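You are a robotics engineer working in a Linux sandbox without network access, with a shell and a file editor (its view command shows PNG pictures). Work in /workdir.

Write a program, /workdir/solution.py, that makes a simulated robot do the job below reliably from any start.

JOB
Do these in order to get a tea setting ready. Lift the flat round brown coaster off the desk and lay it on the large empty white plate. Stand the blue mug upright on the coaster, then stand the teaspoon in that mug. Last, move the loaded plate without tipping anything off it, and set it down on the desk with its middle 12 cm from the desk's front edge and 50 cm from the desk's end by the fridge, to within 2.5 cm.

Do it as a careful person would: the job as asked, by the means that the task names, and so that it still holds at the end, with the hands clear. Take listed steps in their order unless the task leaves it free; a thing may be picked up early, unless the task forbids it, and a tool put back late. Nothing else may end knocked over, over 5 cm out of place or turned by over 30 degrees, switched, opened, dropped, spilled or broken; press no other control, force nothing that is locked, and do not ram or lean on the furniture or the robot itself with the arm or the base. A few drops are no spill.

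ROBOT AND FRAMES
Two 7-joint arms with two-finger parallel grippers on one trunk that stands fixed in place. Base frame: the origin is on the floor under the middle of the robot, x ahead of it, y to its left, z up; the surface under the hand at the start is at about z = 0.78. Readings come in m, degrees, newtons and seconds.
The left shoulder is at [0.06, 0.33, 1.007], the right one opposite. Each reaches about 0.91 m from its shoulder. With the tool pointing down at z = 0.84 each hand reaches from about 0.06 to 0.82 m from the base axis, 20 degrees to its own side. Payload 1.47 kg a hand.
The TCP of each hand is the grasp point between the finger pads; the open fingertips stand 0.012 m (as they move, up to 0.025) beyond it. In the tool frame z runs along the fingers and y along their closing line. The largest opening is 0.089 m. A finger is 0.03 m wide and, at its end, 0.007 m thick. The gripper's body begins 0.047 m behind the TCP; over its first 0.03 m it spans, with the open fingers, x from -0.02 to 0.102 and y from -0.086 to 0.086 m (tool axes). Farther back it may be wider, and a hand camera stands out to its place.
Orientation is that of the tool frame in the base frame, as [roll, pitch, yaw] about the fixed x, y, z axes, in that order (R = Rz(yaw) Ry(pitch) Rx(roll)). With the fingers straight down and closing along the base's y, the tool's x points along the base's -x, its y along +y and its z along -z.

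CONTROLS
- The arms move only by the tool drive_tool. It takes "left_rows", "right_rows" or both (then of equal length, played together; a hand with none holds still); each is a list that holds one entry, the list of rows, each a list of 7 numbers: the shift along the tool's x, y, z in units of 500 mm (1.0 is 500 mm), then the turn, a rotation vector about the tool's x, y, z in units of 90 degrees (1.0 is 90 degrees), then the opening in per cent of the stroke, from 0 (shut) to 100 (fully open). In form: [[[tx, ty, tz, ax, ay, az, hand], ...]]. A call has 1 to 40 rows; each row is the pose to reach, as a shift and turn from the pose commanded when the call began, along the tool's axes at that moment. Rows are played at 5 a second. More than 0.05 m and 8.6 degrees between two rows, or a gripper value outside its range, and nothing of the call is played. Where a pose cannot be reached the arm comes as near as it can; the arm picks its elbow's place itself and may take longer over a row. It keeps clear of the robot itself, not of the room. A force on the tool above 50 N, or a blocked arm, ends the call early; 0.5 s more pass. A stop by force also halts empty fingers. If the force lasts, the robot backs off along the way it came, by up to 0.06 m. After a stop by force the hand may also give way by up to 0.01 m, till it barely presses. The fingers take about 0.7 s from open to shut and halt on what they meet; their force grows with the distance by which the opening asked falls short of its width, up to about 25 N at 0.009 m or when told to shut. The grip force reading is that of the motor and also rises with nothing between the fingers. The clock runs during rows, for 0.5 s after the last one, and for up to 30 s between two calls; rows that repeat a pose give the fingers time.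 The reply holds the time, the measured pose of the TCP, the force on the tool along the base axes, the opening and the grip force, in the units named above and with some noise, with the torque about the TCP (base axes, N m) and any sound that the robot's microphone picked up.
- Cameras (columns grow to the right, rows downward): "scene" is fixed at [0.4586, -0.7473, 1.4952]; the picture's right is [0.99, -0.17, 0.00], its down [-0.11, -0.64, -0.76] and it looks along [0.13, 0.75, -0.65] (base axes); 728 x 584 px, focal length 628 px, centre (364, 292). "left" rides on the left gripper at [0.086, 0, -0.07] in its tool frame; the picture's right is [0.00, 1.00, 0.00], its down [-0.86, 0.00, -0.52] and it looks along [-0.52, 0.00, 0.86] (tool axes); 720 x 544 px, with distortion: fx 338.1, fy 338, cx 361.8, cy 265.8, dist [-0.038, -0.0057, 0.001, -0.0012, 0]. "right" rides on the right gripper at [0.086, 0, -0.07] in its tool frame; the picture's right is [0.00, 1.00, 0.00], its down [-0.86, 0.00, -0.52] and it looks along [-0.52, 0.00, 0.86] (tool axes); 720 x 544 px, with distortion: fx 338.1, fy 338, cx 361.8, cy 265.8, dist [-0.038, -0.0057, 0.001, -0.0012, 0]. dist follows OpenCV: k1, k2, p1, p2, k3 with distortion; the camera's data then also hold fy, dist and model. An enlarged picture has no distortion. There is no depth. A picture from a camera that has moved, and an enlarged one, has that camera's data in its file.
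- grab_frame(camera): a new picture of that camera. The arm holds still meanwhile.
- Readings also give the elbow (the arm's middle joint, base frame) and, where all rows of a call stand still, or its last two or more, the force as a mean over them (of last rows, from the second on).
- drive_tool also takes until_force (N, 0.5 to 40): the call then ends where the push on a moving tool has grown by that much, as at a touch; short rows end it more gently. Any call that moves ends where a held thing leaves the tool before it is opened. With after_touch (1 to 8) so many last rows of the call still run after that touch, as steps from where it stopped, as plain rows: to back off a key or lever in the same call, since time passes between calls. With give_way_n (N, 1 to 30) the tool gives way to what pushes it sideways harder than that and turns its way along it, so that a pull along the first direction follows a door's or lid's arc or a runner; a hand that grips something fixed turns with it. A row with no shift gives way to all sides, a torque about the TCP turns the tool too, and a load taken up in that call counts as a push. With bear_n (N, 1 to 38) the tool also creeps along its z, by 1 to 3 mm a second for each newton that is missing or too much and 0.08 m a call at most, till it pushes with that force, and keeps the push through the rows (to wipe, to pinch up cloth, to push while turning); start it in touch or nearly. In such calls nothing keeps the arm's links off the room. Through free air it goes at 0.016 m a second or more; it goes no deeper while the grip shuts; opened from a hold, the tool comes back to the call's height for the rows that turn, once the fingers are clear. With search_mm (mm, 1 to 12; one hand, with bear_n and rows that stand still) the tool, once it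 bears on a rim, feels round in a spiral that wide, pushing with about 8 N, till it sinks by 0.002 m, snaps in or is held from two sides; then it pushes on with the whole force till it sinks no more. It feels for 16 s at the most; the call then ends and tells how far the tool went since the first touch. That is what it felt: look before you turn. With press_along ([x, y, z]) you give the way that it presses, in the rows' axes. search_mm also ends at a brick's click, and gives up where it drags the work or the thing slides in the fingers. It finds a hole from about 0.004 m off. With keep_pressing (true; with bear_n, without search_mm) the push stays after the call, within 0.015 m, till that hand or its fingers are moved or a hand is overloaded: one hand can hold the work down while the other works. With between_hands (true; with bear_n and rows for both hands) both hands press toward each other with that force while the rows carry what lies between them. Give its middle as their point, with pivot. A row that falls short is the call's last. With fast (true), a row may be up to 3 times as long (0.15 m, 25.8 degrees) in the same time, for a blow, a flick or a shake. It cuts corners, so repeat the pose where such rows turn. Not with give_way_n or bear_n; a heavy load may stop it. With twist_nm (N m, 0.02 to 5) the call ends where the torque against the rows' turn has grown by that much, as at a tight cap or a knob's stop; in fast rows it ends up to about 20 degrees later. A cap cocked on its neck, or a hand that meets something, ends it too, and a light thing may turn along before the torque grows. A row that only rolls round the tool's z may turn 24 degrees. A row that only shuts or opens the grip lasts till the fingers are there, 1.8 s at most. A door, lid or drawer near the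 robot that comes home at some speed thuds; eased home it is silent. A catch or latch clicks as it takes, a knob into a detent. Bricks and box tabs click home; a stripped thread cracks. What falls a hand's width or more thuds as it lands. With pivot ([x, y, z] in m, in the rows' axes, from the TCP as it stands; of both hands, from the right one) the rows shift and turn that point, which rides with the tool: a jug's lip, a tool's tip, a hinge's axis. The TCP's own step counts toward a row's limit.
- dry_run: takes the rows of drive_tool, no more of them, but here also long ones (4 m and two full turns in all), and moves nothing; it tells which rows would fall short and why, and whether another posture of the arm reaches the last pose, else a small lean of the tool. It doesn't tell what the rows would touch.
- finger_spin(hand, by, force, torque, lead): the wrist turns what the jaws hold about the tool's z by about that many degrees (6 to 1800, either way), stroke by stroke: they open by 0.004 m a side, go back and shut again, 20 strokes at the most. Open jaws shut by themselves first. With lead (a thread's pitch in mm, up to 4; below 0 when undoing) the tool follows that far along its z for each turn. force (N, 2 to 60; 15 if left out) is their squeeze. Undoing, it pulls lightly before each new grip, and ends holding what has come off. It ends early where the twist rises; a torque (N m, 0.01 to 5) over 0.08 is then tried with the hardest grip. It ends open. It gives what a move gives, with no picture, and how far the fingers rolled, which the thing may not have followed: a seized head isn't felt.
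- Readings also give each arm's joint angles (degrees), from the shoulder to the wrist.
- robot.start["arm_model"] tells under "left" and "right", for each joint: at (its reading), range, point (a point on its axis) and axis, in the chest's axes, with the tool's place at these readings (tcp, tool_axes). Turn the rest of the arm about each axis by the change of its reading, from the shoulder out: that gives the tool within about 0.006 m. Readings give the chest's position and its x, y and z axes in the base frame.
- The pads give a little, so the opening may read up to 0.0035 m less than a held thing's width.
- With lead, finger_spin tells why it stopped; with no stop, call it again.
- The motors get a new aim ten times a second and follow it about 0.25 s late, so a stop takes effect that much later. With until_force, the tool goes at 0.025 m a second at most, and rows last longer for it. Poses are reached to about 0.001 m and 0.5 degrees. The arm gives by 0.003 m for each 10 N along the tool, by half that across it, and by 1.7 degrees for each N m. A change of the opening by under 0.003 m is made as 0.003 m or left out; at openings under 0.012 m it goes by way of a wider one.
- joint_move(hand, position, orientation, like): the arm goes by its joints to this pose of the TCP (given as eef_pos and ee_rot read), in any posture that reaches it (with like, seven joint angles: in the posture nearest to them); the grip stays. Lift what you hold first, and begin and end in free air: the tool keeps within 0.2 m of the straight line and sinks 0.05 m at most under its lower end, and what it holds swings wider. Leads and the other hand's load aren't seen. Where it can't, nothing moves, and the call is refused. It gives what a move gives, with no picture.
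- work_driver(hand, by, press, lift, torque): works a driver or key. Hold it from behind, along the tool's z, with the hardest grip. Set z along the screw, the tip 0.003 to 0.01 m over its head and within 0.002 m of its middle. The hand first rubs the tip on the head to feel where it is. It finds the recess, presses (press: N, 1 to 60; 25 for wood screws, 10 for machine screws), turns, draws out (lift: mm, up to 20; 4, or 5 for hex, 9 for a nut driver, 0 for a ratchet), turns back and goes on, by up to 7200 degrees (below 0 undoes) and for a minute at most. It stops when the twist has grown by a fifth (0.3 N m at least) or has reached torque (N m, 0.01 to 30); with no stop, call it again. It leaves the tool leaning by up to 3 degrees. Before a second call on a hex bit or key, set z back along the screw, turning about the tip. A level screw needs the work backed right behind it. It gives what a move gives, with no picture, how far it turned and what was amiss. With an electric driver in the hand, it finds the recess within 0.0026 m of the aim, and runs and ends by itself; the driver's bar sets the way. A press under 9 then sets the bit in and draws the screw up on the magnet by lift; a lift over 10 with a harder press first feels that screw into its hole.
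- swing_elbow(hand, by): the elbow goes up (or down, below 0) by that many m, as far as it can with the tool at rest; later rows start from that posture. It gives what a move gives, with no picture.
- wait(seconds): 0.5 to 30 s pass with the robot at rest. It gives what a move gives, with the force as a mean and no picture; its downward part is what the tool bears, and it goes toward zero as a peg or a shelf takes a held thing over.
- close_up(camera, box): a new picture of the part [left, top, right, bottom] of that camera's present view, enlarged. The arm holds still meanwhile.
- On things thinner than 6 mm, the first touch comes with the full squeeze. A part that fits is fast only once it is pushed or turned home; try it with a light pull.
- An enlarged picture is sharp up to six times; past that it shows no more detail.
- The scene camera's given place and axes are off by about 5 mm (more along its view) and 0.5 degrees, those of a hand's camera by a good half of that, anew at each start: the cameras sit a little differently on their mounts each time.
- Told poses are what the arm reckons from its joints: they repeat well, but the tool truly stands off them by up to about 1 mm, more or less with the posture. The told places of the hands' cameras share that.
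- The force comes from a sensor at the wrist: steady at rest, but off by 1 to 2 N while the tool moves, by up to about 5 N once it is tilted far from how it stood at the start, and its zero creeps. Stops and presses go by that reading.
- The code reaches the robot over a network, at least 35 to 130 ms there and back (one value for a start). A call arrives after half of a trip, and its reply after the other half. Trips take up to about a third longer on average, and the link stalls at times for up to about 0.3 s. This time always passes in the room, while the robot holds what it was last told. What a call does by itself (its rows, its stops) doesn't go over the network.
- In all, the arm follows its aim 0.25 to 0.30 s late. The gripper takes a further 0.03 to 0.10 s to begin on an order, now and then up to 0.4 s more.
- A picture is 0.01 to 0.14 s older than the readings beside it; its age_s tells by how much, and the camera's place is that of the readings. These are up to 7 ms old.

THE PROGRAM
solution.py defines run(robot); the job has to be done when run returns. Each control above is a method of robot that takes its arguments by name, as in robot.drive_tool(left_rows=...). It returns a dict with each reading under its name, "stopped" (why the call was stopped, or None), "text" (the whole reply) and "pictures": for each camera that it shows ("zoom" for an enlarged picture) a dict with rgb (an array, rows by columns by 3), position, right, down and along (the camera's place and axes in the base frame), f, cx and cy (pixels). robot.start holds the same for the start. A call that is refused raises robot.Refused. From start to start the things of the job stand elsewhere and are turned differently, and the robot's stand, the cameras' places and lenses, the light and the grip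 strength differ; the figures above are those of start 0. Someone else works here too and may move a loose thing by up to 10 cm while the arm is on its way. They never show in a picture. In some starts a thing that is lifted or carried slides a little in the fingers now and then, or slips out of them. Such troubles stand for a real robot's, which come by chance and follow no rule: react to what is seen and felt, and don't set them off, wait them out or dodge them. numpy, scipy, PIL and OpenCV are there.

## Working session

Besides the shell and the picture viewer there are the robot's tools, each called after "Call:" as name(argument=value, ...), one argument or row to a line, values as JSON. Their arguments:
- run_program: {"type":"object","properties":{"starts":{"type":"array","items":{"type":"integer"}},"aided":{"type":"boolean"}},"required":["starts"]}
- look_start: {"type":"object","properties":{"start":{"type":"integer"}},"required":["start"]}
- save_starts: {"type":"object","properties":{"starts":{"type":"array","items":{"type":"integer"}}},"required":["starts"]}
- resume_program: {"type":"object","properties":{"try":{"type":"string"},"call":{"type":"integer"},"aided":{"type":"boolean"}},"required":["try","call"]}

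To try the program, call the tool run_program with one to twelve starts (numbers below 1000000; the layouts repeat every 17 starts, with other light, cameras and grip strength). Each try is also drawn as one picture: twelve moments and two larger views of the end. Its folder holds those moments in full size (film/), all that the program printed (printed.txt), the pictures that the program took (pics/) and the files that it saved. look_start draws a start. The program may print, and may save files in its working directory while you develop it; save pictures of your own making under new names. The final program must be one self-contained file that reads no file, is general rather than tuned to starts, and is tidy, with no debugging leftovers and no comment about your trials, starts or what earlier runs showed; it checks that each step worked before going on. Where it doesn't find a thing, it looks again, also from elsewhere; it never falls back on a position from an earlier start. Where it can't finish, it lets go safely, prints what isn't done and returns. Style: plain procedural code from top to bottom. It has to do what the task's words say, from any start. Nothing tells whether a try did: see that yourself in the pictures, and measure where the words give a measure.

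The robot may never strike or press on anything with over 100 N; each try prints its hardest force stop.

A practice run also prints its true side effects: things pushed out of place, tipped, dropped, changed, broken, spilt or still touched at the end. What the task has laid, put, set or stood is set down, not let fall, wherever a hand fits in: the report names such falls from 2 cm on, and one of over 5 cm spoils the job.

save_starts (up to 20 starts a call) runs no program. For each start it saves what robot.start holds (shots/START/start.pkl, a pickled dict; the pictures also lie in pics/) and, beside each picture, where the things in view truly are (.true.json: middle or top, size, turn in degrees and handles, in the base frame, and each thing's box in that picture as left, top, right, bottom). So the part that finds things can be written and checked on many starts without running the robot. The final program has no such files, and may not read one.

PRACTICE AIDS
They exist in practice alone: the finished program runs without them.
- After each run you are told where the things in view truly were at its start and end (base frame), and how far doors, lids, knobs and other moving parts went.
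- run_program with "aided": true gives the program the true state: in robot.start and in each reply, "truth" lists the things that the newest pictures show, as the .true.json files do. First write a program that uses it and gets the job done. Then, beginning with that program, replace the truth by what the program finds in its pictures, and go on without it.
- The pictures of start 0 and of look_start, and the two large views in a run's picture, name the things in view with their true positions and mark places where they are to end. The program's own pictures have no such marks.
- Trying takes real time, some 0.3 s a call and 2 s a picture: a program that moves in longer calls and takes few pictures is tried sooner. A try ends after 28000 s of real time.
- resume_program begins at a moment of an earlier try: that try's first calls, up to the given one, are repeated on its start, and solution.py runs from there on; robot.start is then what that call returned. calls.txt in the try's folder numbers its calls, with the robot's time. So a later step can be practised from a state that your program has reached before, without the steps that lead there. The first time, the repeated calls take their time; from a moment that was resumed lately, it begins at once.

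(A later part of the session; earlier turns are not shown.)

```bash
cd /workdir; sed -n 300,600p dev/p3_job.py; cat dev/p9_dbg.py
```

```text
        top = seen["at"]
        if height == 0.05:
            handle = handle_bearing(top, pics + S["views"])
            _, yaw, tilt, side, short = choose_mug_hold(top, handle, target, [hand])
        p, R = mug_hand(top, yaw, tilt, side, short)
        empty = weight([hand])
        if height == 0.05:
            move({hand: (p + UP * height, R)}, speed=0.12, rest=1)
        else:
            creep({hand: (p + UP * height, R)}, 3)
        if gap(pose(hand), (p + UP * height, R))[0] > 0.006:
            return None
    seen = spot("mug", look(hand, other(hand)), top, base=base)
    if seen is None or apart(seen["at"], top) > 0.012:
        return None
    grip([hand], 0)
    width = reading(hand, "opening")
    trouble = shift([hand], UP * (CARRY - base) - 0.008 * heading(yaw), speed=0.04, rest=3)
    if trouble or not holds(hand) or weight([hand]) - empty < 1.2:
        return None
    return R.T @ (top - UP * MUG_H - short * heading(yaw) - p), width, handle


def carry_mug(hand, foot, width, handle, target):
    """Carry the lifted mug low up to the plate, and on to over the coaster unless it has slid in the fingers."""
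    R = turn(UP, choose_mug_turn(hand, foot, handle, target)) @ S["aim"][hand][1]
    back = at(pose(hand)[0] + pose(hand)[1] @ foot, 0) - at(target, 0)
    place = target + min(np.linalg.norm(back), PLATE_R + MUG_R + 0.03) * unit(back)
    watched = spot("plate", look(other(hand)), target, 0.12)
    for _ in range(4):
        if abs(reading(hand, "opening") - width) > 0.0025:
            return
        if move({hand: (at(place, MUG_OVER_RIM) - R @ foot, R)}, speed=0.12, spin=25, rest=1):
            return
        held = spot("mug", look(hand), place, 0.03, base=MUG_OVER_RIM)
        if held and apart(held["at"], place) > 0.008:
            foot = R.T @ (held["at"] - UP * MUG_H - pose(hand)[0])
        moved = drift("plate", other(hand), watched)
        place = target + moved if moved is not None and np.linalg.norm(moved) > 0.008 else target
        if apart(pose(hand)[0] + R @ foot, place) < 0.004:
            return


def let_go(hand, opening):
    """Lower what the hand may still hold until it rests, and open."""
    if holds(hand):
        feel_down([hand], min(0.15, S["aim"][hand][0][2] - at((0, 0), 0.022)[2]), 3.5)
    grip([hand], opening)


def find_standing_mug(plate):
    """The middle of the mug's mouth, on the desk or on the plate."""
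    top = search("mug")["at"]
    if apart(top, plate) < PLATE_R:
        top = (spot("mug", S["views"], top, 0.04, base=MUG_BASE) or {"at": top + UP * MUG_BASE})["at"]
    return top


def inspect_setting():
    """Seen from above: the plate's middle, the mug's mouth, and whether the teaspoon is in it."""
    for _ in range(2):
        plate = search("plate")["at"]
        pics = look_down(plate)
        below, mouth = spot("plate", pics, plate), spot("mug", pics, plate, base=MUG_BASE)
        if below and mouth:
            return below["at"], mouth["at"], streak_in_mug(pics[0], mouth["at"]) > 0.135
        survey()
    raise GiveUp("the mug is not to be seen on the plate")


def stand_mug():
    off_middle = np.zeros(3)
    for _ in range(ATTEMPTS):
        plate = search("plate")["at"]
        top = find_standing_mug(plate)
        if apart(top, plate) < 0.05:
            below, mouth, _ = inspect_setting()
            if apart(mouth, below + off_middle) < 0.014:
                return
        elif apart(top, plate) > PLATE_R:
            coaster = spot("coaster", S["views"], plate, 0.035, base=PLATE_FLOOR)
            off_middle = coaster["at"] - plate if coaster else off_middle
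        target = plate + off_middle
        handle = handle_bearing(top, S["views"])
        hand = choose_mug_hold(top, handle, target)[0]
        park([other(hand)])
        taken = take_mug(hand, top, handle, target)
        if taken:
            carry_mug(hand, *taken, target)
            S["last"]["mug"] = S["aim"][hand][0]
        let_go(hand, MUG_OPENING)
        survey()
    raise GiveUp("the mug would not go onto the coaster")


# ---------------------------------------------------------------- the teaspoon

SPOON_OPENING, SPOON_GRIP, SPOON_TILT = 0.02, 0.045, 75.0
BOWL_TIP = np.array([SPOON_GRIP - SPOON_L, 0, tip_length(0.005) - 0.009])


def spoon_hand(spoon, height):
    """Tool pose with the fingertips that high over the desk on both sides of the handle, the camera over its end."""
    place = spoon["at"] - (SPOON_L / 2 - SPOON_GRIP) * heading(spoon["yaw"])
    return at(place, height + tip_length(SPOON_OPENING)), tilted(spoon["yaw"] + 180, 0)


def bowl_hand(x, y, height, yaw, tilt):
    """Tool pose with the held teaspoon's tip that high: level it lies across (x, y), upright it points at it."""
    R = tilted(yaw, tilt)
    return at((x, y), height) - SPOON_L / 2 * (1 - tilt / SPOON_TILT) * heading(yaw) - R @ BOWL_TIP, R


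def take_spoon(hand, spoon):
    """Pinch the teaspoon by its handle and lift it, and tell whether it is held."""
    if travel({hand: spoon_hand(spoon, HOVER)}, 0.06):
        return False
    for height, tolerance, opening in ((0.05, 0.025, 0.06), (0.012, 0.01, 0.045)):
        seen = spot("teaspoon", look(hand), spoon["at"], 0.035, yaws=spoon["yaw"] + np.r_[-12:12.1:2, 174:187:4])
        if seen is None or apart(seen["at"], spoon["at"]) > tolerance or abs(wrap(seen["yaw"] - spoon["yaw"])) > 90:
            return False
        spoon = seen
        if creep({hand: spoon_hand(spoon, height)}, opening=opening):
            return False
    grip([hand], SPOON_OPENING)
    if not feel_down([hand], 0.02, 2.0) or pose(hand)[0][2] > spoon_hand(spoon, 0.005)[0][2]:
        return False
    grip([hand], 0)
    return not shift([hand], UP * 0.03, speed=0.04, rest=1) and holds(hand)


def choose_spoon_way(hand, top):
    """Stations (x, y, height, yaw, tilt) to a free place, round and upright there, and on to above the mug."""
    p, R = S["aim"][hand]
    unwound = bearing(p - shoulder(hand)) - reading(hand, "joint angles")[6]
    facing = unwound + wrap(bearing(R[:, 0]) - unwound)
    here = p + R @ BOWL_TIP + SPOON_L / 2 * heading(facing)
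    straight, high = bearing(top - shoulder(hand)), MUG_BASE + MUG_H + 0.025
    yaw = min(straight - side_of(hand) * np.arange(30, 71, 5),
              key=lambda a: strain({hand: bowl_hand(*top[:2], 0.03, a, SPOON_TILT)}) + abs(abs(a - straight) - 50) / 60)
    posts = [(top, PLATE_R + 0.01, PLATE_H + 0.02), (top, HANDLE_R + 0.01, high)]
    ring = np.array([r * heading(a) + UP * h for a in range(0, 360, 20) for r, h in ((0.085, 0.025), (0.14, 0.09))])

    def cost(place):
        poses = [{hand: bowl_hand(*place[:2], CARRY, yaw, tilt)} for tilt in (0, 40, SPOON_TILT)]
        swept = np.vstack([place + ring, [at(here + s * (place - here), 0.025) for s in np.linspace(0, 1, 10)]])
        return (sum(strain(p) + crowding(skin(p, 0.005), posts) for p in poses) + crowding(swept, posts)
                + 20 * max(0, 0.16 - (place - S["corner"]) @ S["inward"]) + apart(place, here) + 2 * apart(place, top))

    place = min(grid((0.42, 0.7, -0.5, 0.4), 0.03, 0).reshape(-1, 3), key=cost)
    beside, aim = top + 0.12 * unit(place - at(top, 0)), top - 0.004 * heading(yaw)
    return np.array([(*here[:2], CARRY, facing, 0), (*place[:2], CARRY, facing, 0), (*place[:2], CARRY, yaw, 0),
                     (*place[:2], CARRY, yaw, SPOON_TILT), (*beside[:2], high, yaw, SPOON_TILT),
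                     (*aim[:2], high, yaw, SPOON_TILT)])


def go_between(hand, a, b):
    return glide(lambda s: {hand: bowl_hand(*(a + s * (b - a)))}, speed=0.12, spin=30)


def insert_spoon(hand, top):
    """Turn the lifted teaspoon upright low over the desk and stand it in the mug, or else lay it down again."""
    way = choose_spoon_way(hand, top)
    watched, reached = spot("mug", look(other(hand)), top, base=MUG_BASE), 0
    while reached < len(way) - 1 and not go_between(hand, way[reached], way[reached + 1]):
        reached += 1
    if reached == len(way) - 1 and holds(hand):
        moved, yaw = drift("mug", other(hand), watched, base=MUG_BASE), way[-1][3]
        if not watched or (moved is not None and np.linalg.norm(moved) < 0.008):
            floor = bowl_hand(*(top - 0.014 * heading(yaw))[:2], MUG_BASE - 0.01, yaw, SPOON_TILT)
            touched = creep({hand: floor}, 2.5)
            if touched and holds(hand) and pose(hand)[0][2] < floor[0][2] + 0.045:
                shift([hand], UP * 0.002, opening=0.025, rest=2)
                shift([hand], UP * 0.02 - 0.07 * floor[1][:, 2], speed=0.06)
                return
    S["last"]["teaspoon"] = S["aim"][hand][0]
    if holds(hand):
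        move({hand: bowl_hand(*way[reached])}, speed=0.05)
        while reached > 2 and not go_between(hand, way[reached], way[reached - 1]):
            reached -= 1


def stand_spoon():
    for _ in range(ATTEMPTS):
        _, top, filled = inspect_setting()
        if filled:
            return
        spoon = search("teaspoon")
        hand = nearer_hand(spoon["at"])
        park([other(hand)])
        if take_spoon(hand, spoon):
            insert_spoon(hand, top)
        let_go(hand, 0.025)
        survey()
    raise GiveUp("the teaspoon would not go into the mug")


# ---------------------------------------------------------------- the loaded plate

PLATE_LEAN, PLATE_OPENING, PLATE_GRIP_R, PLATE_LIFT = 55.0, 0.027, 0.085, 0.02


def choose_plate_hold(plate, top):
    """The hold that reaches the plate's rim with the fingers clear of the mug's handle; the mug is no clutter here."""
    S["clutter"] *= np.linalg.norm(grid(WORK_AREA, 0.01, 0) - at(plate, 0), axis=-1) > PLATE_R
    handle = mug_posts(top)[1:]

    def cost(hold):
        outer, inner = pair(hold), pair(hold, radius=PLATE_GRIP_R)
        points = np.vstack([skin(outer, PLATE_OPENING), skin(inner, PLATE_OPENING)])
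        return strain(outer) + crowding(points, handle) / 3 + hold["splay"] / 20 + abs(hold["yaw"]) / 80

    choices = (new_hold("plate", plate, PLATE_R + 0.016, PLATE_LEAN, PLATE_OPENING, height=0.006, yaw=yaw, splay=splay,
                        load=top - plate) for yaw in range(-40, 41, 5) for splay in range(0, 31, 5))
    return best_hold(choices, cost)


def carry_plate(hold):
    """Slide the lowered hands onto the rim, pinch it, and carry the plate just over the desk to its goal."""
    steer(hold, {"height": 0.001}, speed=0.02, rest=2)
    empty = weight(HANDS)
    if steer(hold, {"radius": PLATE_GRIP_R}, speed=0.02, until_force=15):
        return
    for opening in (0.018, 0.009):
        steer(hold, {"opening": opening}, opening=opening, speed=0.02)
    grip(HANDS, 0)
    if not all(map(holds, HANDS)) or steer(hold, {"height": PLATE_LIFT}, speed=0.025, rest=3):
        return
    if not all(map(holds, HANDS)) or weight(HANDS) - empty < 2.5:
        return
    taken = dict(hold)
    if steer(hold, {"place": S["goal"], "yaw": 0.0}, speed=0.08, spin=15, rest=2) == "fell short":
        steer(hold, {key: (taken[key] + hold[key]) / 2 for key in ("place", "yaw")}, speed=0.08, spin=15, rest=2)


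def set_plate_down(hold):
    if hold["height"] > 0.002:
        steer(hold, {"height": 0.001}, speed=0.018, until_force=10, rest=1)
    for opening in (0.009, 0.018, PLATE_OPENING):
        steer(hold, {"opening": opening}, opening=opening, speed=0.02)
    steer(hold, {"radius": PLATE_R + 0.02}, speed=0.03)


def move_plate():
    for _ in range(ATTEMPTS):
        plate, top, _ = inspect_setting()
        if apart(plate, S["goal"]) < 0.012:
            return
        hold = choose_plate_hold(plate, top)
        if settle_pair(hold):
            carry_plate(hold)
            set_plate_down(hold)
            S["last"].update(plate=hold["place"], mug=hold["place"])
        survey()
    raise GiveUp("the plate would not go to its place")


# ---------------------------------------------------------------- the job

def check_setting():
    plate, top, filled = inspect_setting()
    if apart(top, plate) > 0.035 or not filled:
        raise GiveUp("the mug or the teaspoon has shifted on the way")


def run(robot):
    S.clear()
    S.update({"robot": robot, "readings": robot.start, "desk": DESK_HEIGHT, "desk colour": {}, "last": {}})
    S["aim"] = {hand: pose(hand) for hand in HANDS}
    S["opening"] = {hand: STROKE for hand in HANDS}
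    load_arms(robot.start)
    for camera, pic in robot.start["pictures"].items():
        develop(pic, camera)
    to_do = {"coaster on the plate": lay_coaster, "mug on the coaster": stand_mug, "teaspoon in the mug": stand_spoon,
             "plate at its place": move_plate, "setting whole at the end": check_setting}
    try:
        measure_desk()
        survey()
        for step in list(to_do):
            to_do[step]()
            del to_do[step]
        print("The tea setting is ready.")
    except (GiveUp, robot.Refused) as reason:
        print("Not done: %s (%s)." % (", ".join(to_do), reason))
    try:
        park(HANDS)
    except GiveUp as reason:
        print("Not done: hands away from the desk (%s)." % reason)


# ---- DEBUG OVERLAY (development only)
import sys as _sys, pickle as _pk, time as _t
_print=print; _log=open('log.txt','w')
def print(*a):
    _print(*a,file=_log,flush=True)
    if a and str(a[0]).startswith(('Not','The','END','Still')): _print(*a)
_D={'truth':{}, 'n':0, 'pics':[]}
_call,_spot,_run,_develop,_md=call,spot,run,develop,measure_desk
_NAME={'plate':'side plate'}
def _who():
    f=_sys._getframe(2); out=[]
    while f and len(out)<2:
        n=f.f_code.co_name
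        if n not in('play','glide','move','shift','steer','creep','<listcomp>','<genexpr>','look','call','<lambda>'): out.append('%s:%d'%(n,f.f_lineno))
        f=f.f_back
    return '<'.join(out)
def _f(v,k=1): return '['+' '.join('%.*f'%(k,x) for x in v)+']'
def call(control,**a):
    _D['n']+=1
    try: r=_call(control,**a)
    except Exception as e:
        print('#%d %s %s REFUSED %s'%(_D['n'],control,_who(),e)); raise
    if r.get('truth'):
        _D['now']={t['name']:t for t in r['truth']}; 
        for n,t in _D['now'].items():
            o=_D['truth'].get(n)
            if n in('coaster','side plate','mug','teaspoon') and (o is None or np.abs(np.array(o['centre'])-t['centre']).max()>0.0015 or abs(o['tilt']-t['tilt'])>1):
                print('      T',n,t['centre'],t['yaw'],'tilt',t['tilt'],t['foot_top_z']); _D['truth'][n]=t
            elif o is None: _D['truth'][n]=t
    if control in('drive_tool','joint_move'):
        hs=[h for h in HANDS if h+'_rows' in a or a.get('hand')==h]
        print('#%d t%.0f %s'%(_D['n'],r['time_s'],_who()),*['%s p%s F%s o%.4f%s'%(h[0],_f(r[h+'_eef_pos'],4),_f(r[h+'_ft_force']),r[h+'_opening'],' q'+_f(r[h+'_joint angles'],0)) for h in hs],('STOP '+r['stopped'][:110]) if r['stopped'] else '')
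        for l in r['text'].split('\n'):
            if not l.startswith(('stops so far','left_','right_','time_s','chest','left joints','right joints','stopped','truth')) and l.strip(): print('      TXT',l[:200])
        for h in hs:
            if r[h+'_elbow'][2]<1.05: print('      LOW ELBOW',h,r[h+'_elbow'])
    return r
def develop(pic,camera):
    p=_develop(pic,camera); p['camera']=camera; p['n']=_D['n']
    _D['pics'].append({'pic':{k:v for k,v in pic.items() if k!='rgb'},'camera':camera,'n':_D['n'],'readings':{k:v for k,v in S['readings'].items() if k not in('pictures','truth','arm_model')},'truth':dict(_D['truth']),'jpg':cv2.imencode('.png',pic['rgb'])[1] if 0 else None})
    return p
def spot(name,pics,near=None,*a,**k):
    r=_spot(name,pics,near,*a,**k); t=_D['truth'].get(_NAME.get(name,name)); e=''
    if r is not None and t:
        c=np.array(t['centre'])
        if name=='mug': c=c-0.019*heading(t['yaw'])
        e='err '+_f((r['at']-c)[:2]*1000,0)+(' yaw %.0f'%wrap(r['yaw']-t['yaw']) if 'yaw' in r else '')
    print('   see',name,_who(),''.join(p['camera'][0] for p in pics),'#%d'%pics[-1]['n'],'NONE' if r is None else '%s %.2f %s'%(_f(r['at'][:2],3),r['score'],e))
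    return r
def measure_desk(*a):
    _md(*a); t=_D['truth'].get('desk top fridge end')
    print('   goal',_f(S['goal'][:2],4),'yaw %.1f'%bearing(S['inward']),'err '+_f((S['goal'][:2]-np.array(t['top'][:2])+[0.23,0.09])*1000,0) if t else '')
def _wrap(name):
    f=globals()[name]
    def g(*a,**k):
        r=f(*a,**k); print('   choose',name,{k:np.round(v,3).tolist() for k,v in r.items() if k not in("name","lean","opening","left","right","radius")} if isinstance(r,dict) else r); return r
    globals()[name]=g
for _n in [n for n in list(globals()) if n.startswith(('choose_','streak_'))]: _wrap(_n)
def run(robot):
    for t in robot.start.get('truth') or []: _D['truth'][t['name']]=t
    try: _run(robot)
    finally:
        _pk.dump({'pics':_D['pics'],'arm_model':robot.start['arm_model'],'S':{k:S.get(k) for k in('desk','desk colour','corner','inward','along','goal','arm')}},open('dbg.pkl','wb'))
        print('END calls',_D['n'],'t',S['readings']['time_s'])
```

Call:
run_program(
  starts=[106,123,208,211,207,213,214,215,216,217,218,219],
  aided=true,
)

```text
start 106: the program ran to its end; ended at 217 s after 145 calls; force stops 0; side effects: none; picture: runs/023_start106/film.png
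truly, at the start (base frame, m): coaster middle [0.536, 0.283, 0.783], turned 141.0 degrees; side plate middle [0.428, -0.131, 0.79], turned 86.0 degrees; mug middle [0.722, 0.2, 0.827], turned -134.0 degrees; teaspoon middle [0.485, -0.456, 0.787], turned -88.0 degrees; desk top fridge end top [0.69, 0.21, 0.78], turned -90.0 degrees
truly, at the end (base frame, m): coaster middle [0.457, 0.116, 0.789], turned 138.0 degrees; side plate middle [0.458, 0.121, 0.79], turned 83.0 degrees; mug middle [0.44, 0.109, 0.84], turned 179.0 degrees; teaspoon middle [0.464, 0.13, 0.863], turned -101.0 degrees; desk top fridge end top [0.69, 0.21, 0.78], turned -90.0 degrees; green rag middle [0.453, 0.509, 0.787], its own corners [[0.347, 0.581, 0.783], [0.349, 0.566, 0.79], [0.526, 0.6, 0.79], [0.525, 0.603, 0.783]], 53% lying open; lid middle [0.73, -0.55, 0.978], turned -82.0 degrees; plum drink bottle middle [0.73, -0.55, 0.881], turned -82.0 degrees
truly, parts that move: chair seat turns from 0 (shut) to 360 (open) degrees: 0 at the start, 0 to 0 on the way, 0 at the end; top desk drawer slides from 0 (shut) to 340 (open) mm: 0 at the start, 0 to 0 on the way, 0 at the end; middle desk drawer slides from 0 (shut) to 340 (open) mm: 0 at the start, 0 to 0 on the way, 0 at the end
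The tea setting is ready.
END calls 145 t 216.8

start 123: the program ran to its end; ended at 263 s after 175 calls; force stops 0; side effects: none; picture: runs/023_start123/film.png
truly, at the start (base frame, m): coaster middle [0.536, 0.283, 0.783], turned 141.0 degrees; side plate middle [0.428, -0.131, 0.79], turned 86.0 degrees; mug middle [0.722, 0.2, 0.827], turned -134.0 degrees; teaspoon middle [0.485, -0.456, 0.787], turned -88.0 degrees; desk top fridge end top [0.69, 0.21, 0.78], turned -90.0 degrees
truly, at the end (base frame, m): coaster middle [0.46, 0.126, 0.789], turned 140.0 degrees; side plate middle [0.46, 0.124, 0.79], turned 86.0 degrees; mug middle [0.456, 0.118, 0.84], turned -140.0 degrees; teaspoon middle [0.47, 0.151, 0.862], turned -97.0 degrees; desk top fridge end top [0.69, 0.21, 0.78], turned -90.0 degrees; green rag middle [0.453, 0.509, 0.787], its own corners [[0.347, 0.581, 0.783], [0.349, 0.566, 0.79], [0.526, 0.6, 0.79], [0.525, 0.603, 0.783]], 53% lying open; lid middle [0.73, -0.55, 0.978], turned -82.0 degrees; plum drink bottle middle [0.73, -0.55, 0.881], turned -82.0 degrees
truly, parts that move: chair seat turns from 0 (shut) to 360 (open) degrees: 0 at the start, 0 to 0 on the way, 0 at the end; top desk drawer slides from 0 (shut) to 340 (open) mm: 0 at the start, 0 to 0 on the way, 0 at the end; wide desk drawer slides from 0 (shut) to 340 (open) mm: 0 at the start, 0 to 0 on the way, 0 at the end
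The tea setting is ready.
END calls 175 t 263.2

start 208: the program ran to its end; ended at 279 s after 192 calls; force stops 0; side effects: none; picture: runs/023_start208/film.png
truly, at the start (base frame, m): coaster middle [0.536, 0.283, 0.783], turned 141.0 degrees; side plate middle [0.428, -0.131, 0.79], turned 86.0 degrees; mug middle [0.722, 0.2, 0.827], turned -134.0 degrees; teaspoon middle [0.485, -0.456, 0.787], turned -88.0 degrees; desk top fridge end top [0.69, 0.21, 0.78], turned -90.0 degrees
truly, at the end (base frame, m): coaster middle [0.457, 0.117, 0.789], turned 139.0 degrees; side plate middle [0.46, 0.118, 0.79], turned 85.0 degrees; mug middle [0.442, 0.118, 0.84], turned -175.0 degrees; teaspoon middle [0.464, 0.14, 0.862], turned -94.0 degrees; desk top fridge end top [0.69, 0.21, 0.78], turned -90.0 degrees; green rag middle [0.453, 0.509, 0.787], its own corners [[0.347, 0.581, 0.783], [0.349, 0.566, 0.79], [0.526, 0.6, 0.79], [0.525, 0.603, 0.783]], 53% lying open; lid middle [0.73, -0.55, 0.978], turned -82.0 degrees; plum drink bottle middle [0.73, -0.55, 0.881], turned -82.0 degrees
truly, parts that move: chair seat turns from 0 (shut) to 360 (open) degrees: 0 at the start, 0 to 0 on the way, 0 at the end; wide desk drawer slides from 0 (shut) to 340 (open) mm: 0 at the start, 0 to 0 on the way, 0 at the end; top desk drawer slides from 0 (shut) to 340 (open) mm: 0 at the start, 0 to 0 on the way, 0 at the end
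The tea setting is ready.
END calls 192 t 279.3

start 211: the program ran to its end; ended at 231 s after 146 calls; force stops 0; side effects: none; picture: runs/023_start211/film.png
truly, at the start (base frame, m): coaster middle [0.673, 0.167, 0.783], turned 167.0 degrees; side plate middle [0.795, -0.017, 0.79], turned -179.0 degrees; mug middle [0.934, 0.175, 0.827], turned 90.0 degrees; teaspoon middle [0.492, -0.273, 0.787], turned 41.0 degrees; desk top fridge end top [0.74, 0.26, 0.78], turned -90.0 degrees
truly, at the end (base frame, m): coaster middle [0.518, 0.173, 0.789], turned -162.0 degrees; side plate middle [0.515, 0.175, 0.79], turned -153.0 degrees; mug middle [0.504, 0.178, 0.84], turned 152.0 degrees; teaspoon middle [0.512, 0.187, 0.862], turned -72.0 degrees; desk top fridge end top [0.74, 0.26, 0.78], turned -90.0 degrees; green rag middle [0.503, 0.559, 0.787], its own corners [[0.397, 0.631, 0.783], [0.399, 0.616, 0.79], [0.576, 0.65, 0.79], [0.575, 0.653, 0.783]], 53% lying open
truly, parts that move: wide desk drawer slides from 0 (shut) to 340 (open) mm: 0 at the start, 0 to 0 on the way, 0 at the end; chair seat turns from 0 (shut) to 360 (open) degrees: 0 at the start, 0 to 0 on the way, 0 at the end; top desk drawer slides from 0 (shut) to 340 (open) mm: 0 at the start, 0 to 0 on the way, 0 at the end
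The tea setting is ready.
END calls 146 t 231.1

start 207: the program ran to its end; ended at 258 s after 166 calls; force stops 0; side effects: none; picture: runs/023_start207/film.png
truly, at the start (base frame, m): coaster middle [0.495, 0.188, 0.783], turned -59.0 degrees; side plate middle [0.585, -0.082, 0.79], turned -171.0 degrees; mug middle [0.824, 0.156, 0.827], turned -13.0 degrees; teaspoon middle [0.65, -0.508, 0.787], turned -8.0 degrees; desk top fridge end top [0.69, 0.16, 0.78], turned -90.0 degrees; green rag middle [0.453, 0.459, 0.787], its own corners [[0.347, 0.531, 0.783], [0.349, 0.516, 0.79], [0.526, 0.55, 0.79], [0.525, 0.553, 0.783]], 53% lying open; wide desk drawer middle [0.552, 0.174, 0.67], slid to 0.0 (shut 0.0, open 0.34)
truly, at the end (base frame, m): coaster middle [0.449, 0.069, 0.789], turned -58.0 degrees; side plate middle [0.449, 0.073, 0.79], turned -171.0 degrees; mug middle [0.463, 0.054, 0.84], turned -39.0 degrees; teaspoon middle [0.455, 0.084, 0.862], turned -105.0 degrees; desk top fridge end top [0.69, 0.16, 0.78], turned -90.0 degrees; green rag middle [0.453, 0.459, 0.787], its own corners [[0.347, 0.531, 0.783], [0.349, 0.516, 0.79], [0.526, 0.55, 0.79], [0.525, 0.553, 0.783]], 53% lying open; lid middle [0.73, -0.6, 0.978], turned -82.0 degrees
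truly, parts that move: wide desk drawer slides from 0 (shut) to 340 (open) mm: 0 at the start, 0 to 0 on the way, 0 at the end; chair seat turns from 0 (shut) to 360 (open) degrees: 0 at the start, 0 to 0 on the way, 0 at the end; top desk drawer slides from 0 (shut) to 340 (open) mm: 0 at the start, 0 to 0 on the way, 0 at the end
The tea setting is ready.
END calls 166 t 257.9

start 213: the program ran to its end; ended at 243 s after 161 calls; force stops 0; side effects: none; picture: runs/023_start213/film.png
truly, at the start (base frame, m): coaster middle [0.635, 0.304, 0.783], turned -149.0 degrees; side plate middle [0.536, -0.048, 0.79], turned 1.0 degrees; mug middle [0.744, 0.145, 0.827], turned 88.0 degrees; teaspoon middle [0.398, -0.308, 0.787], turned -127.0 degrees; desk top fridge end top [0.69, 0.21, 0.78], turned -90.0 degrees
truly, at the end (base frame, m): coaster middle [0.46, 0.124, 0.789], turned -148.0 degrees; side plate middle [0.459, 0.119, 0.79], turned 1.0 degrees; mug middle [0.477, 0.134, 0.84], turned 31.0 degrees; teaspoon middle [0.465, 0.14, 0.86], turned -121.0 degrees; desk top fridge end top [0.69, 0.21, 0.78], turned -90.0 degrees; green rag middle [0.453, 0.509, 0.787], its own corners [[0.347, 0.581, 0.783], [0.349, 0.566, 0.79], [0.526, 0.6, 0.79], [0.525, 0.603, 0.783]], 53% lying open; lid middle [0.73, -0.55, 0.978], turned -82.0 degrees; plum drink bottle middle [0.73, -0.55, 0.881], turned -82.0 degrees
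truly, parts that move: chair seat turns from 0 (shut) to 360 (open) degrees: 0 at the start, 0 to 0 on the way, 0 at the end; wide desk drawer slides from 0 (shut) to 340 (open) mm: 0 at the start, 0 to 0 on the way, 0 at the end
The tea setting is ready.
END calls 161 t 243.3

start 214: the program ran to its end; ended at 231 s after 148 calls; force stops 0; side effects: none; picture: runs/023_start214/film.png
truly, at the start (base frame, m): coaster middle [0.448, 0.234, 0.783], turned -124.0 degrees; side plate middle [0.519, -0.07, 0.79], turned -5.0 degrees; mug middle [0.829, 0.07, 0.827], turned -122.0 degrees; teaspoon middle [0.504, -0.436, 0.787], turned 25.0 degrees; desk top fridge end top [0.69, 0.21, 0.78], turned -90.0 degrees
truly, at the end (base frame, m): coaster middle [0.466, 0.124, 0.789], turned -123.0 degrees; side plate middle [0.468, 0.125, 0.79], turned -4.0 degrees; mug middle [0.453, 0.119, 0.84], turned -139.0 degrees; teaspoon middle [0.466, 0.152, 0.863], turned -96.0 degrees; desk top fridge end top [0.69, 0.21, 0.78], turned -90.0 degrees; green rag middle [0.453, 0.509, 0.787], its own corners [[0.347, 0.581, 0.783], [0.349, 0.566, 0.79], [0.526, 0.6, 0.79], [0.525, 0.603, 0.783]], 53% lying open; lid middle [0.73, -0.55, 0.978], turned -82.0 degrees; plum drink bottle middle [0.73, -0.55, 0.881], turned -82.0 degrees
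truly, parts that move: wide desk drawer slides from 0 (shut) to 340 (open) mm: 0 at the start, 0 to 0 on the way, 0 at the end; chair seat turns from 0 (shut) to 360 (open) degrees: 0 at the start, 0 to 0 on the way, 0 at the end; top desk drawer slides from 0 (shut) to 340 (open) mm: 0 at the start, 0 to 0 on the way, 0 at the end
The tea setting is ready.
END calls 148 t 230.7

start 215: the program ran to its end; ended at 227 s after 147 calls; force stops 0; side effects: none; picture: runs/023_start215/film.png
truly, at the start (base frame, m): coaster middle [0.44, 0.109, 0.783], turned 8.0 degrees; side plate middle [0.676, 0.11, 0.79], turned 95.0 degrees; mug middle [0.642, 0.345, 0.827], turned -128.0 degrees; teaspoon middle [0.548, -0.374, 0.787], turned -175.0 degrees; desk top fridge end top [0.69, 0.21, 0.78], turned -90.0 degrees
truly, at the end (base frame, m): coaster middle [0.46, 0.121, 0.789], turned 9.0 degrees; side plate middle [0.457, 0.123, 0.79], turned 95.0 degrees; mug middle [0.447, 0.111, 0.84], turned -154.0 degrees; teaspoon middle [0.464, 0.138, 0.861], turned -100.0 degrees; desk top fridge end top [0.69, 0.21, 0.78], turned -90.0 degrees; green rag middle [0.453, 0.509, 0.787], its own corners [[0.347, 0.581, 0.783], [0.349, 0.566, 0.79], [0.526, 0.6, 0.79], [0.525, 0.603, 0.783]], 53% lying open; lid middle [0.73, -0.55, 0.978], turned -82.0 degrees; plum drink bottle middle [0.73, -0.55, 0.881], turned -82.0 degrees
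truly, parts that move: chair seat turns from 0 (shut) to 360 (open) degrees: 0 at the start, 0 to 0 on the way, 0 at the end
The tea setting is ready.
END calls 147 t 227.3

start 216: the program ran to its end; ended at 218 s after 145 calls; force stops 0; side effects: none; picture: runs/023_start216/film.png
truly, at the start (base frame, m): coaster middle [0.431, 0.072, 0.783], turned -150.0 degrees; side plate middle [0.736, -0.041, 0.79], turned 82.0 degrees; mug middle [0.665, 0.273, 0.827], turned -1.0 degrees; teaspoon middle [0.414, -0.153, 0.787], turned -134.0 degrees; desk top fridge end top [0.69, 0.26, 0.78], turned -90.0 degrees; green rag middle [0.453, 0.559, 0.787], its own corners [[0.347, 0.631, 0.783], [0.349, 0.616, 0.79], [0.526, 0.65, 0.79], [0.525, 0.653, 0.783]], 53% lying open
truly, at the end (base frame, m): coaster middle [0.464, 0.169, 0.789], turned -125.0 degrees; side plate middle [0.463, 0.171, 0.79], turned 107.0 degrees; mug middle [0.483, 0.164, 0.84], turned -1.0 degrees; teaspoon middle [0.463, 0.183, 0.861], turned -85.0 degrees; desk top fridge end top [0.69, 0.26, 0.78], turned -90.0 degrees; lid middle [0.73, -0.5, 0.978], turned -82.0 degrees; green rag middle [0.453, 0.559, 0.787], its own corners [[0.347, 0.631, 0.783], [0.349, 0.616, 0.79], [0.526, 0.65, 0.79], [0.525, 0.653, 0.783]], 53% lying open; plum drink bottle middle [0.73, -0.5, 0.881], turned -82.0 degrees
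truly, parts that move: chair seat turns from 0 (shut) to 360 (open) degrees: 0 at the start, 0 to 0 on the way, 0 at the end
The tea setting is ready.
END calls 145 t 217.9

start 217: the program ran to its end; ended at 252 s after 164 calls; force stops 0; side effects: none; picture: runs/023_start217/film.png
truly, at the start (base frame, m): coaster middle [0.423, 0.014, 0.783], turned -85.0 degrees; side plate middle [0.706, -0.049, 0.79], turned 10.0 degrees; mug middle [0.594, 0.198, 0.827], turned 5.0 degrees; teaspoon middle [0.487, -0.458, 0.787], turned 78.0 degrees; desk top fridge end top [0.69, 0.21, 0.78], turned -90.0 degrees
truly, at the end (base frame, m): coaster middle [0.46, 0.121, 0.789], turned -75.0 degrees; side plate middle [0.461, 0.121, 0.79], turned 18.0 degrees; mug middle [0.48, 0.12, 0.84], turned -12.0 degrees; teaspoon middle [0.469, 0.148, 0.864], turned -98.0 degrees; desk top fridge end top [0.69, 0.21, 0.78], turned -90.0 degrees; green rag middle [0.453, 0.509, 0.787], its own corners [[0.347, 0.581, 0.783], [0.349, 0.566, 0.79], [0.526, 0.6, 0.79], [0.525, 0.603, 0.783]], 53% lying open; lid middle [0.73, -0.55, 0.978], turned -82.0 degrees; plum drink bottle middle [0.73, -0.55, 0.881], turned -82.0 degrees
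truly, parts that move: wide desk drawer slides from 0 (shut) to 340 (open) mm: 0 at the start, 0 to 0 on the way, 0 at the end; top desk drawer slides from 0 (shut) to 340 (open) mm: 0 at the start, 0 to 0 on the way, 0 at the end; chair seat turns from 0 (shut) to 360 (open) degrees: 0 at the start, 0 to 0 on the way, 0 at the end
The tea setting is ready.
END calls 164 t 251.8

start 218: the program ran to its end; ended at 219 s after 148 calls; force stops 0; side effects: none; picture: runs/023_start218/film.png
truly, at the start (base frame, m): coaster middle [0.464, 0.228, 0.783], turned 28.0 degrees; side plate middle [0.571, -0.069, 0.79], turned 174.0 degrees; mug middle [0.929, 0.173, 0.827], turned -3.0 degrees; teaspoon middle [0.441, -0.305, 0.787], turned -108.0 degrees; desk top fridge end top [0.69, 0.21, 0.78], turned -90.0 degrees
truly, at the end (base frame, m): coaster middle [0.468, 0.111, 0.789], turned 29.0 degrees; side plate middle [0.465, 0.115, 0.79], turned 175.0 degrees; mug middle [0.482, 0.103, 0.84], turned -33.0 degrees; teaspoon middle [0.473, 0.133, 0.862], turned -107.0 degrees; desk top fridge end top [0.69, 0.21, 0.78], turned -90.0 degrees; green rag middle [0.453, 0.509, 0.787], its own corners [[0.347, 0.581, 0.783], [0.349, 0.566, 0.79], [0.526, 0.6, 0.79], [0.525, 0.603, 0.783]], 53% lying open; lid middle [0.73, -0.55, 0.978], turned -82.0 degrees; plum drink bottle middle [0.73, -0.55, 0.881], turned -82.0 degrees
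truly, parts that move: chair seat turns from 0 (shut) to 360 (open) degrees: 0 at the start, 0 to 0 on the way, 0 at the end
The tea setting is ready.
END calls 148 t 218.9

start 219: the program ran to its end; ended at 273 s after 168 calls; force stops 0; side effects: none; picture: runs/023_start219/film.png
truly, at the start (base frame, m): coaster middle [0.472, 0.152, 0.783], turned 148.0 degrees; side plate middle [0.549, -0.159, 0.79], turned -99.0 degrees; mug middle [0.828, -0.006, 0.827], turned 164.0 degrees; teaspoon middle [0.482, -0.327, 0.787], turned 18.0 degrees; desk top fridge end top [0.69, 0.21, 0.78], turned -90.0 degrees
truly, at the end (base frame, m): coaster middle [0.456, 0.115, 0.789], turned 147.0 degrees; side plate middle [0.458, 0.119, 0.79], turned -100.0 degrees; mug middle [0.437, 0.117, 0.84], turned 162.0 degrees; teaspoon middle [0.465, 0.131, 0.863], turned -119.0 degrees; desk top fridge end top [0.69, 0.21, 0.78], turned -90.0 degrees; green rag middle [0.453, 0.509, 0.787], its own corners [[0.347, 0.581, 0.783], [0.349, 0.566, 0.79], [0.526, 0.6, 0.79], [0.525, 0.603, 0.783]], 53% lying open; lid middle [0.73, -0.55, 0.978], turned -82.0 degrees; plum drink bottle middle [0.73, -0.55, 0.881], turned -82.0 degrees
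truly, parts that move: chair seat turns from 0 (shut) to 360 (open) degrees: 0 at the start, 0 to 0 on the way, 0 at the end; top desk drawer slides from 0 (shut) to 340 (open) mm: 0 at the start, 0 to 0 on the way, 0 at the end
The tea setting is ready.
END calls 168 t 273.1
```

```bash
cd /workdir; python3 dev/sum.py 023; cat dev/sum.py; cat dev/lg.sh
```

```text
023_start106 c1 m1 s1 p1 slide0 off c6 m7 streak 0.1 0.11 0.25 0.27 0.2 0.2
023_start123 c1 m2 s1 p1 slide0 off c2 m12 streak 0.1 0.09 0.1 0.25 0.24 0.22 0.23
023_start207 c1 m1 s2 p1 slide0 off c4 m3 streak 0.09 0.08 0.09 0.24 0.24 0.18 0.17
      #83 go_between  row 11 (right hand): the held thing left the too
023_start208 c2 m1 s2 p1 slide0 off c3 m4 streak 0.1 0.1 0.11 0.27 0.27 0.21 0.2
      coaster locate:762<settle_pair:782 lr #22 [0.509 0.235] 0.49 err [4 15]
      mug find_standing_mug:1020<stand_mug:1040 lrs #89 [0.414 -0.098] 0.78 err [-15 32]
      #109 go_between  row 6 (right hand): the held thing left the tool
023_start211 c1 m1 s1 p1 slide0 off c4 m5 streak 0.07 0.07 0.29 0.29 0.34 0.34
023_start213 c1 m1 s2 p1 slide0 off c5 m1 streak 0.1 0.09 0.09 0.31 0.32 0.33 0.32
      teaspoon take_spoon:1084<stand_spoon:1156 r #78 NONE
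023_start214 c1 m1 s1 p1 slide0 off c2 m7 streak 0.09 0.08 0.26 0.24 0.3 0.26
      mug insert_spoon:1129<stand_spoon:1157 l #85 [0.527 -0.049] 0.69 err [9 14]
      mug drift:647<insert_spoon:1133 l #92 [0.526 -0.051] 0.61 err [8 12]
023_start215 c1 m1 s1 p1 slide0 off c4 m5 streak 0.08 0.07 0.31 0.3 0.24 0.24
023_start216 c1 m1 s1 p1 slide0 off c2 m5 streak 0.06 0.06 0.29 0.3 0.31 0.29
023_start217 c1 m2 s1 p1 slide0 off c1 m5 streak 0.09 0.09 0.29 0.28 0.2 0.2
023_start218 c1 m1 s1 p1 slide0 off c6 m4 streak 0.09 0.09 0.25 0.26 0.16 0.16
023_start219 c1 m1 s2 p1 slide0 off c4 m5 streak 0.07 0.07 0.07 0.24 0.24 0.2 0.2
      #84 go_between  row 5 (right hand): the held thing left the tool
# summary of runs: sum.py 016 017
import sys,glob,re,numpy as np
for pre in sys.argv[1:]:
  for d in sorted(glob.glob(f'/workdir/runs/{pre}_*'),key=lambda d:int(d.split('start')[-1])):
    L=open(d+'/log.txt').read().split('\n')
    n=lambda p:sum(bool(re.search(p,l)) for l in L)
    ev=[]; T={}; low={}
    for l in L:
        m=re.match(r'\s+T (.*?) \[(.*?)\] (\S+) tilt (\d+)',l)
        if m: T[m.group(1)]=(np.array(eval(m.group(2))),float(m.group(3)),int(m.group(4)))
        if 'STOP' in l and 'as much as was asked' not in l: ev.append(l.split()[0]+' '+l.split()[2].split(':')[0]+' '+l.split('STOP')[1][11:60])
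        if 'REFUSED' in l or ' TXT ' in l: ev.append(l.strip()[:110])
        if l.endswith('NONE') and 'stand_mug:' not in l.split('<')[0] and 'handle_b' not in l: ev.append(' '.join(l.split()[1:]))
        m=re.search(r'(\S+) err \[(-?\d+) (-?\d+)\]',l)
        if m and l.split()[0]=='see' and 'handle_b' not in l:
            e=np.hypot(*map(float,m.groups()[1:]))
            if e>(20 if 'search' in l else 13): ev.append(' '.join(l.split()[1:]))
    ax=T['mug'][0]-0.019*np.array([np.cos(np.radians(T['mug'][1])),np.sin(np.radians(T['mug'][1])),0]) if 'mug' in T else 0
    off=lambda a,b:round(1000*np.hypot(*(a-b)[:2]))
    print(d.split('/')[-1],'c%d m%d s%d p%d slide%d'%(n(r'^#.*travel.*settle_pair')-n('choose_plate_hold'),n(r'^#.*travel.*take_mug'),n(r'^#.*travel.*take_spoon'),n('choose_plate_hold'),n(r'^#.*travel.*slide')),
      'off c%d m%d'%(off(T['coaster'][0],T['side plate'][0]),off(ax,T['coaster'][0])),'streak',*[round(float(l.split()[-1]),2) for l in L if 'streak_in' in l],*[l for l in L if l.startswith(('Not','Still'))])
    for e in ev[:10]: print('     ',e)
# compact log: lg.sh run [from-call] [to-call]
awk -v a=${2:-0} -v b=${3:-99999} '/^#/{n=substr($1,2)+0} n>=a&&n<=b' /workdir/runs/$1/log.txt | grep -v "search:\|handle_bearing\|park:\|swing:" | sed 's/<[a-z_]*:[0-9]*//; s/ q\[[^]]*\]//g; s/stopped in row/row/; s/the force on the tool changed by as much.*/touch/' | cut -c1-${W:-190}
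```

```bash
cd /workdir; W=170 sh dev/lg.sh 023_start123 35 95
```

```text
   see coaster stand_mug:1046 lrs #39 [0.431 -0.128] 1.00 err [3 1]
   choose choose_mug_hold ('left', -9.661598790460799, 20, 1, 0.0)
   choose choose_mug_hold ('left', -9.661598790460799, 20, 1, 0.0)
#41 t65 travel:573 l p[0.6216 0.2344 0.9824] F[1.0 0.7 -0.3] o0.0360 
   see mug take_mug:963 l #42 [0.738 0.213] 0.81 err [3 -1]
   choose choose_mug_hold ('left', -9.801094699416641, 20, 1, 0.0)
#43 t68 take_mug:973 l p[0.7396 0.2459 0.9233] F[0.6 0.0 -0.1] o0.0360 
   see mug take_mug:963 l #44 [0.735 0.215] 0.82 err [-0 1]
#45 t70 take_mug:975 l p[0.7368 0.2479 0.9065] F[0.5 0.1 -0.1] o0.0360 
   see mug take_mug:963 l #46 [0.735 0.215] 0.83 err [0 2]
#47 t72 take_mug:975 l p[0.7365 0.2482 0.8731] F[0.4 0.3 0.1] o0.0360 
   see mug take_mug:978 lr #49 [0.736 0.215] 0.86 err [1 1]
#50 t74 grip:520 l p[0.7365 0.2478 0.8734] F[0.4 -1.5 0.7] o0.0096 
      T mug [0.713, 0.204, 0.862] -135.0 tilt 0 [0.814, 0.91]
#51 t77 take_mug:983 l p[0.7290 0.2501 0.9080] F[0.3 0.3 -2.9] o0.0096 
   choose choose_mug_turn -41.1756294324411
   see plate carry_mug:994 r #52 [0.432 -0.132] 0.90 err [4 -1]
      T mug [0.524, -0.007, 0.868] -176.0 tilt 9 [0.811, 0.924]
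#53 t81 carry_mug:998 l p[0.5631 0.0232 0.9168] F[0.5 0.1 -3.3] o0.0084 
   see mug carry_mug:1000 l #54 [0.537 0.000] 0.75 err [-6 6]
   see plate drift:647 r #55 [0.430 -0.131] 0.91 err [2 0]
      T mug [0.417, -0.136, 0.866] -176.0 tilt 12 [0.806, 0.927]
#56 t84 carry_mug:998 l p[0.4537 -0.1032 0.9172] F[0.6 0.2 -3.2] o0.0079 
   see mug carry_mug:1000 l #57 [0.429 -0.125] 0.73 err [-7 10]
   see plate drift:647 r #58 [0.430 -0.131] 0.86 err [2 0]
      T mug [0.417, -0.136, 0.843] -176.0 tilt 12 [0.783, 0.903]
#59 t88 feel_down:530 l p[0.4541 -0.1033 0.8934] F[0.1 0.6 -2.2] o0.0079 STOP row 14 (left hand): touch
      T mug [0.433, -0.144, 0.84] -149.0 tilt 0 [0.792, 0.887]
#60 t90 grip:520 l p[0.4543 -0.1033 0.8933] F[0.6 0.3 0.0] o0.0355 
#61 t92 rise:549 l p[0.4541 -0.1033 1.0303] F[0.5 0.2 -0.5] o0.0355 
   see mug find_standing_mug:1020 lrs #66 [0.451 -0.132] 0.72 err [2 2]
#68 t101 travel:573 r p[0.3972 -0.1477 1.0301] F[0.1 -0.5 0.0] o0.0883 
   see plate inspect_setting:1029 r #69 [0.429 -0.129] 0.77 err [1 2]
   see mug inspect_setting:1029 r #69 [0.449 -0.131] 0.78 err [-0 3]
   choose streak_in_mug 0.100535887874815
   choose choose_mug_hold ('right', 26.824437199751706, 20, 1, 0.0)
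   choose choose_mug_hold ('right', 26.824437199751706, 20, 1, 0.0)
#71 t105 travel:573 r p[0.3461 -0.1850 0.9945] F[0.1 -0.8 0.0] o0.0360 
   see mug take_mug:963 r #72 [0.448 -0.133] 0.79 err [-1 1]
   choose choose_mug_hold ('right', 26.93218238688365, 20, 1, 0.0)
#73 t108 take_mug:973 r p[0.4301 -0.1058 0.9354] F[-0.1 -0.4 -0.1] o0.0360 
   see mug take_mug:963 r #74 [0.452 -0.131] 0.80 err [3 3]
#75 t110 take_mug:975 r p[0.4338 -0.1034 0.9178] F[0.1 -0.4 0.1] o0.0360 
   see mug take_mug:963 r #76 [0.452 -0.131] 0.81 err [2 4]
#77 t112 take_mug:975 r p[0.4335 -0.1034 0.8853] F[0.1 -0.4 0.2] o0.0360 
   see mug take_mug:978 rl #79 [0.451 -0.130] 0.82 err [2 4]
      T mug [0.438, -0.143, 0.84] -144.0 tilt 0 [0.792, 0.888]
#80 t114 grip:520 r p[0.4336 -0.1034 0.8855] F[0.9 -0.5 0.7] o0.0100 
      T mug [0.43, -0.147, 0.862] -144.0 tilt 1 [0.814, 0.91]
#81 t116 take_mug:983 r p[0.4261 -0.1070 0.9084] F[0.0 -0.4 -3.1] o0.0096 
   choose choose_mug_turn 1.745363642943289
   see plate carry_mug:994 l #82 [0.429 -0.124] 0.64 err [1 7]
      T mug [0.43, -0.147, 0.871] -143.0 tilt 1 [0.823, 0.92]
#83 t117 carry_mug:998 r p[0.4254 -0.1074 0.9174] F[-0.1 -0.4 -2.8] o0.0096 
   see mug carry_mug:1000 r #84 [0.446 -0.132] 0.83 err [0 4]
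   see plate drift:647 l #85 [0.430 -0.128] 0.62 err [2 3]
      T mug [0.419, -0.138, 0.869] -143.0 tilt 5 [0.816, 0.922]
#86 t119 carry_mug:998 r p[0.4111 -0.1002 0.9175] F[-0.1 -0.3 -2.9] o0.0089 
   see mug carry_mug:1000 r #87 [0.427 -0.124] 0.77 err [-7 3]
   see plate drift:647 l #88 [0.430 -0.125] 0.61 err [2 6]
      T mug [0.419, -0.139, 0.841] -143.0 tilt 5 [0.788, 0.894]
#89 t123 feel_down:530 r p[0.4114 -0.1005 0.8893] F[0.0 -0.3 -2.8] o0.0089 STOP row 15 (right hand): touch
      T mug [0.423, -0.136, 0.84] -140.0 tilt 0 [0.792, 0.887]
#90 t124 grip:520 r p[0.4115 -0.1006 0.8892] F[0.1 -0.4 0.1] o0.0364 
#91 t126 rise:549 r p[0.4116 -0.1004 1.0301] F[0.1 -0.3 -0.1] o0.0364 
   see mug find_standing_mug:1020 lrs #96 [0.439 -0.122] 0.75 err [2 2]
```

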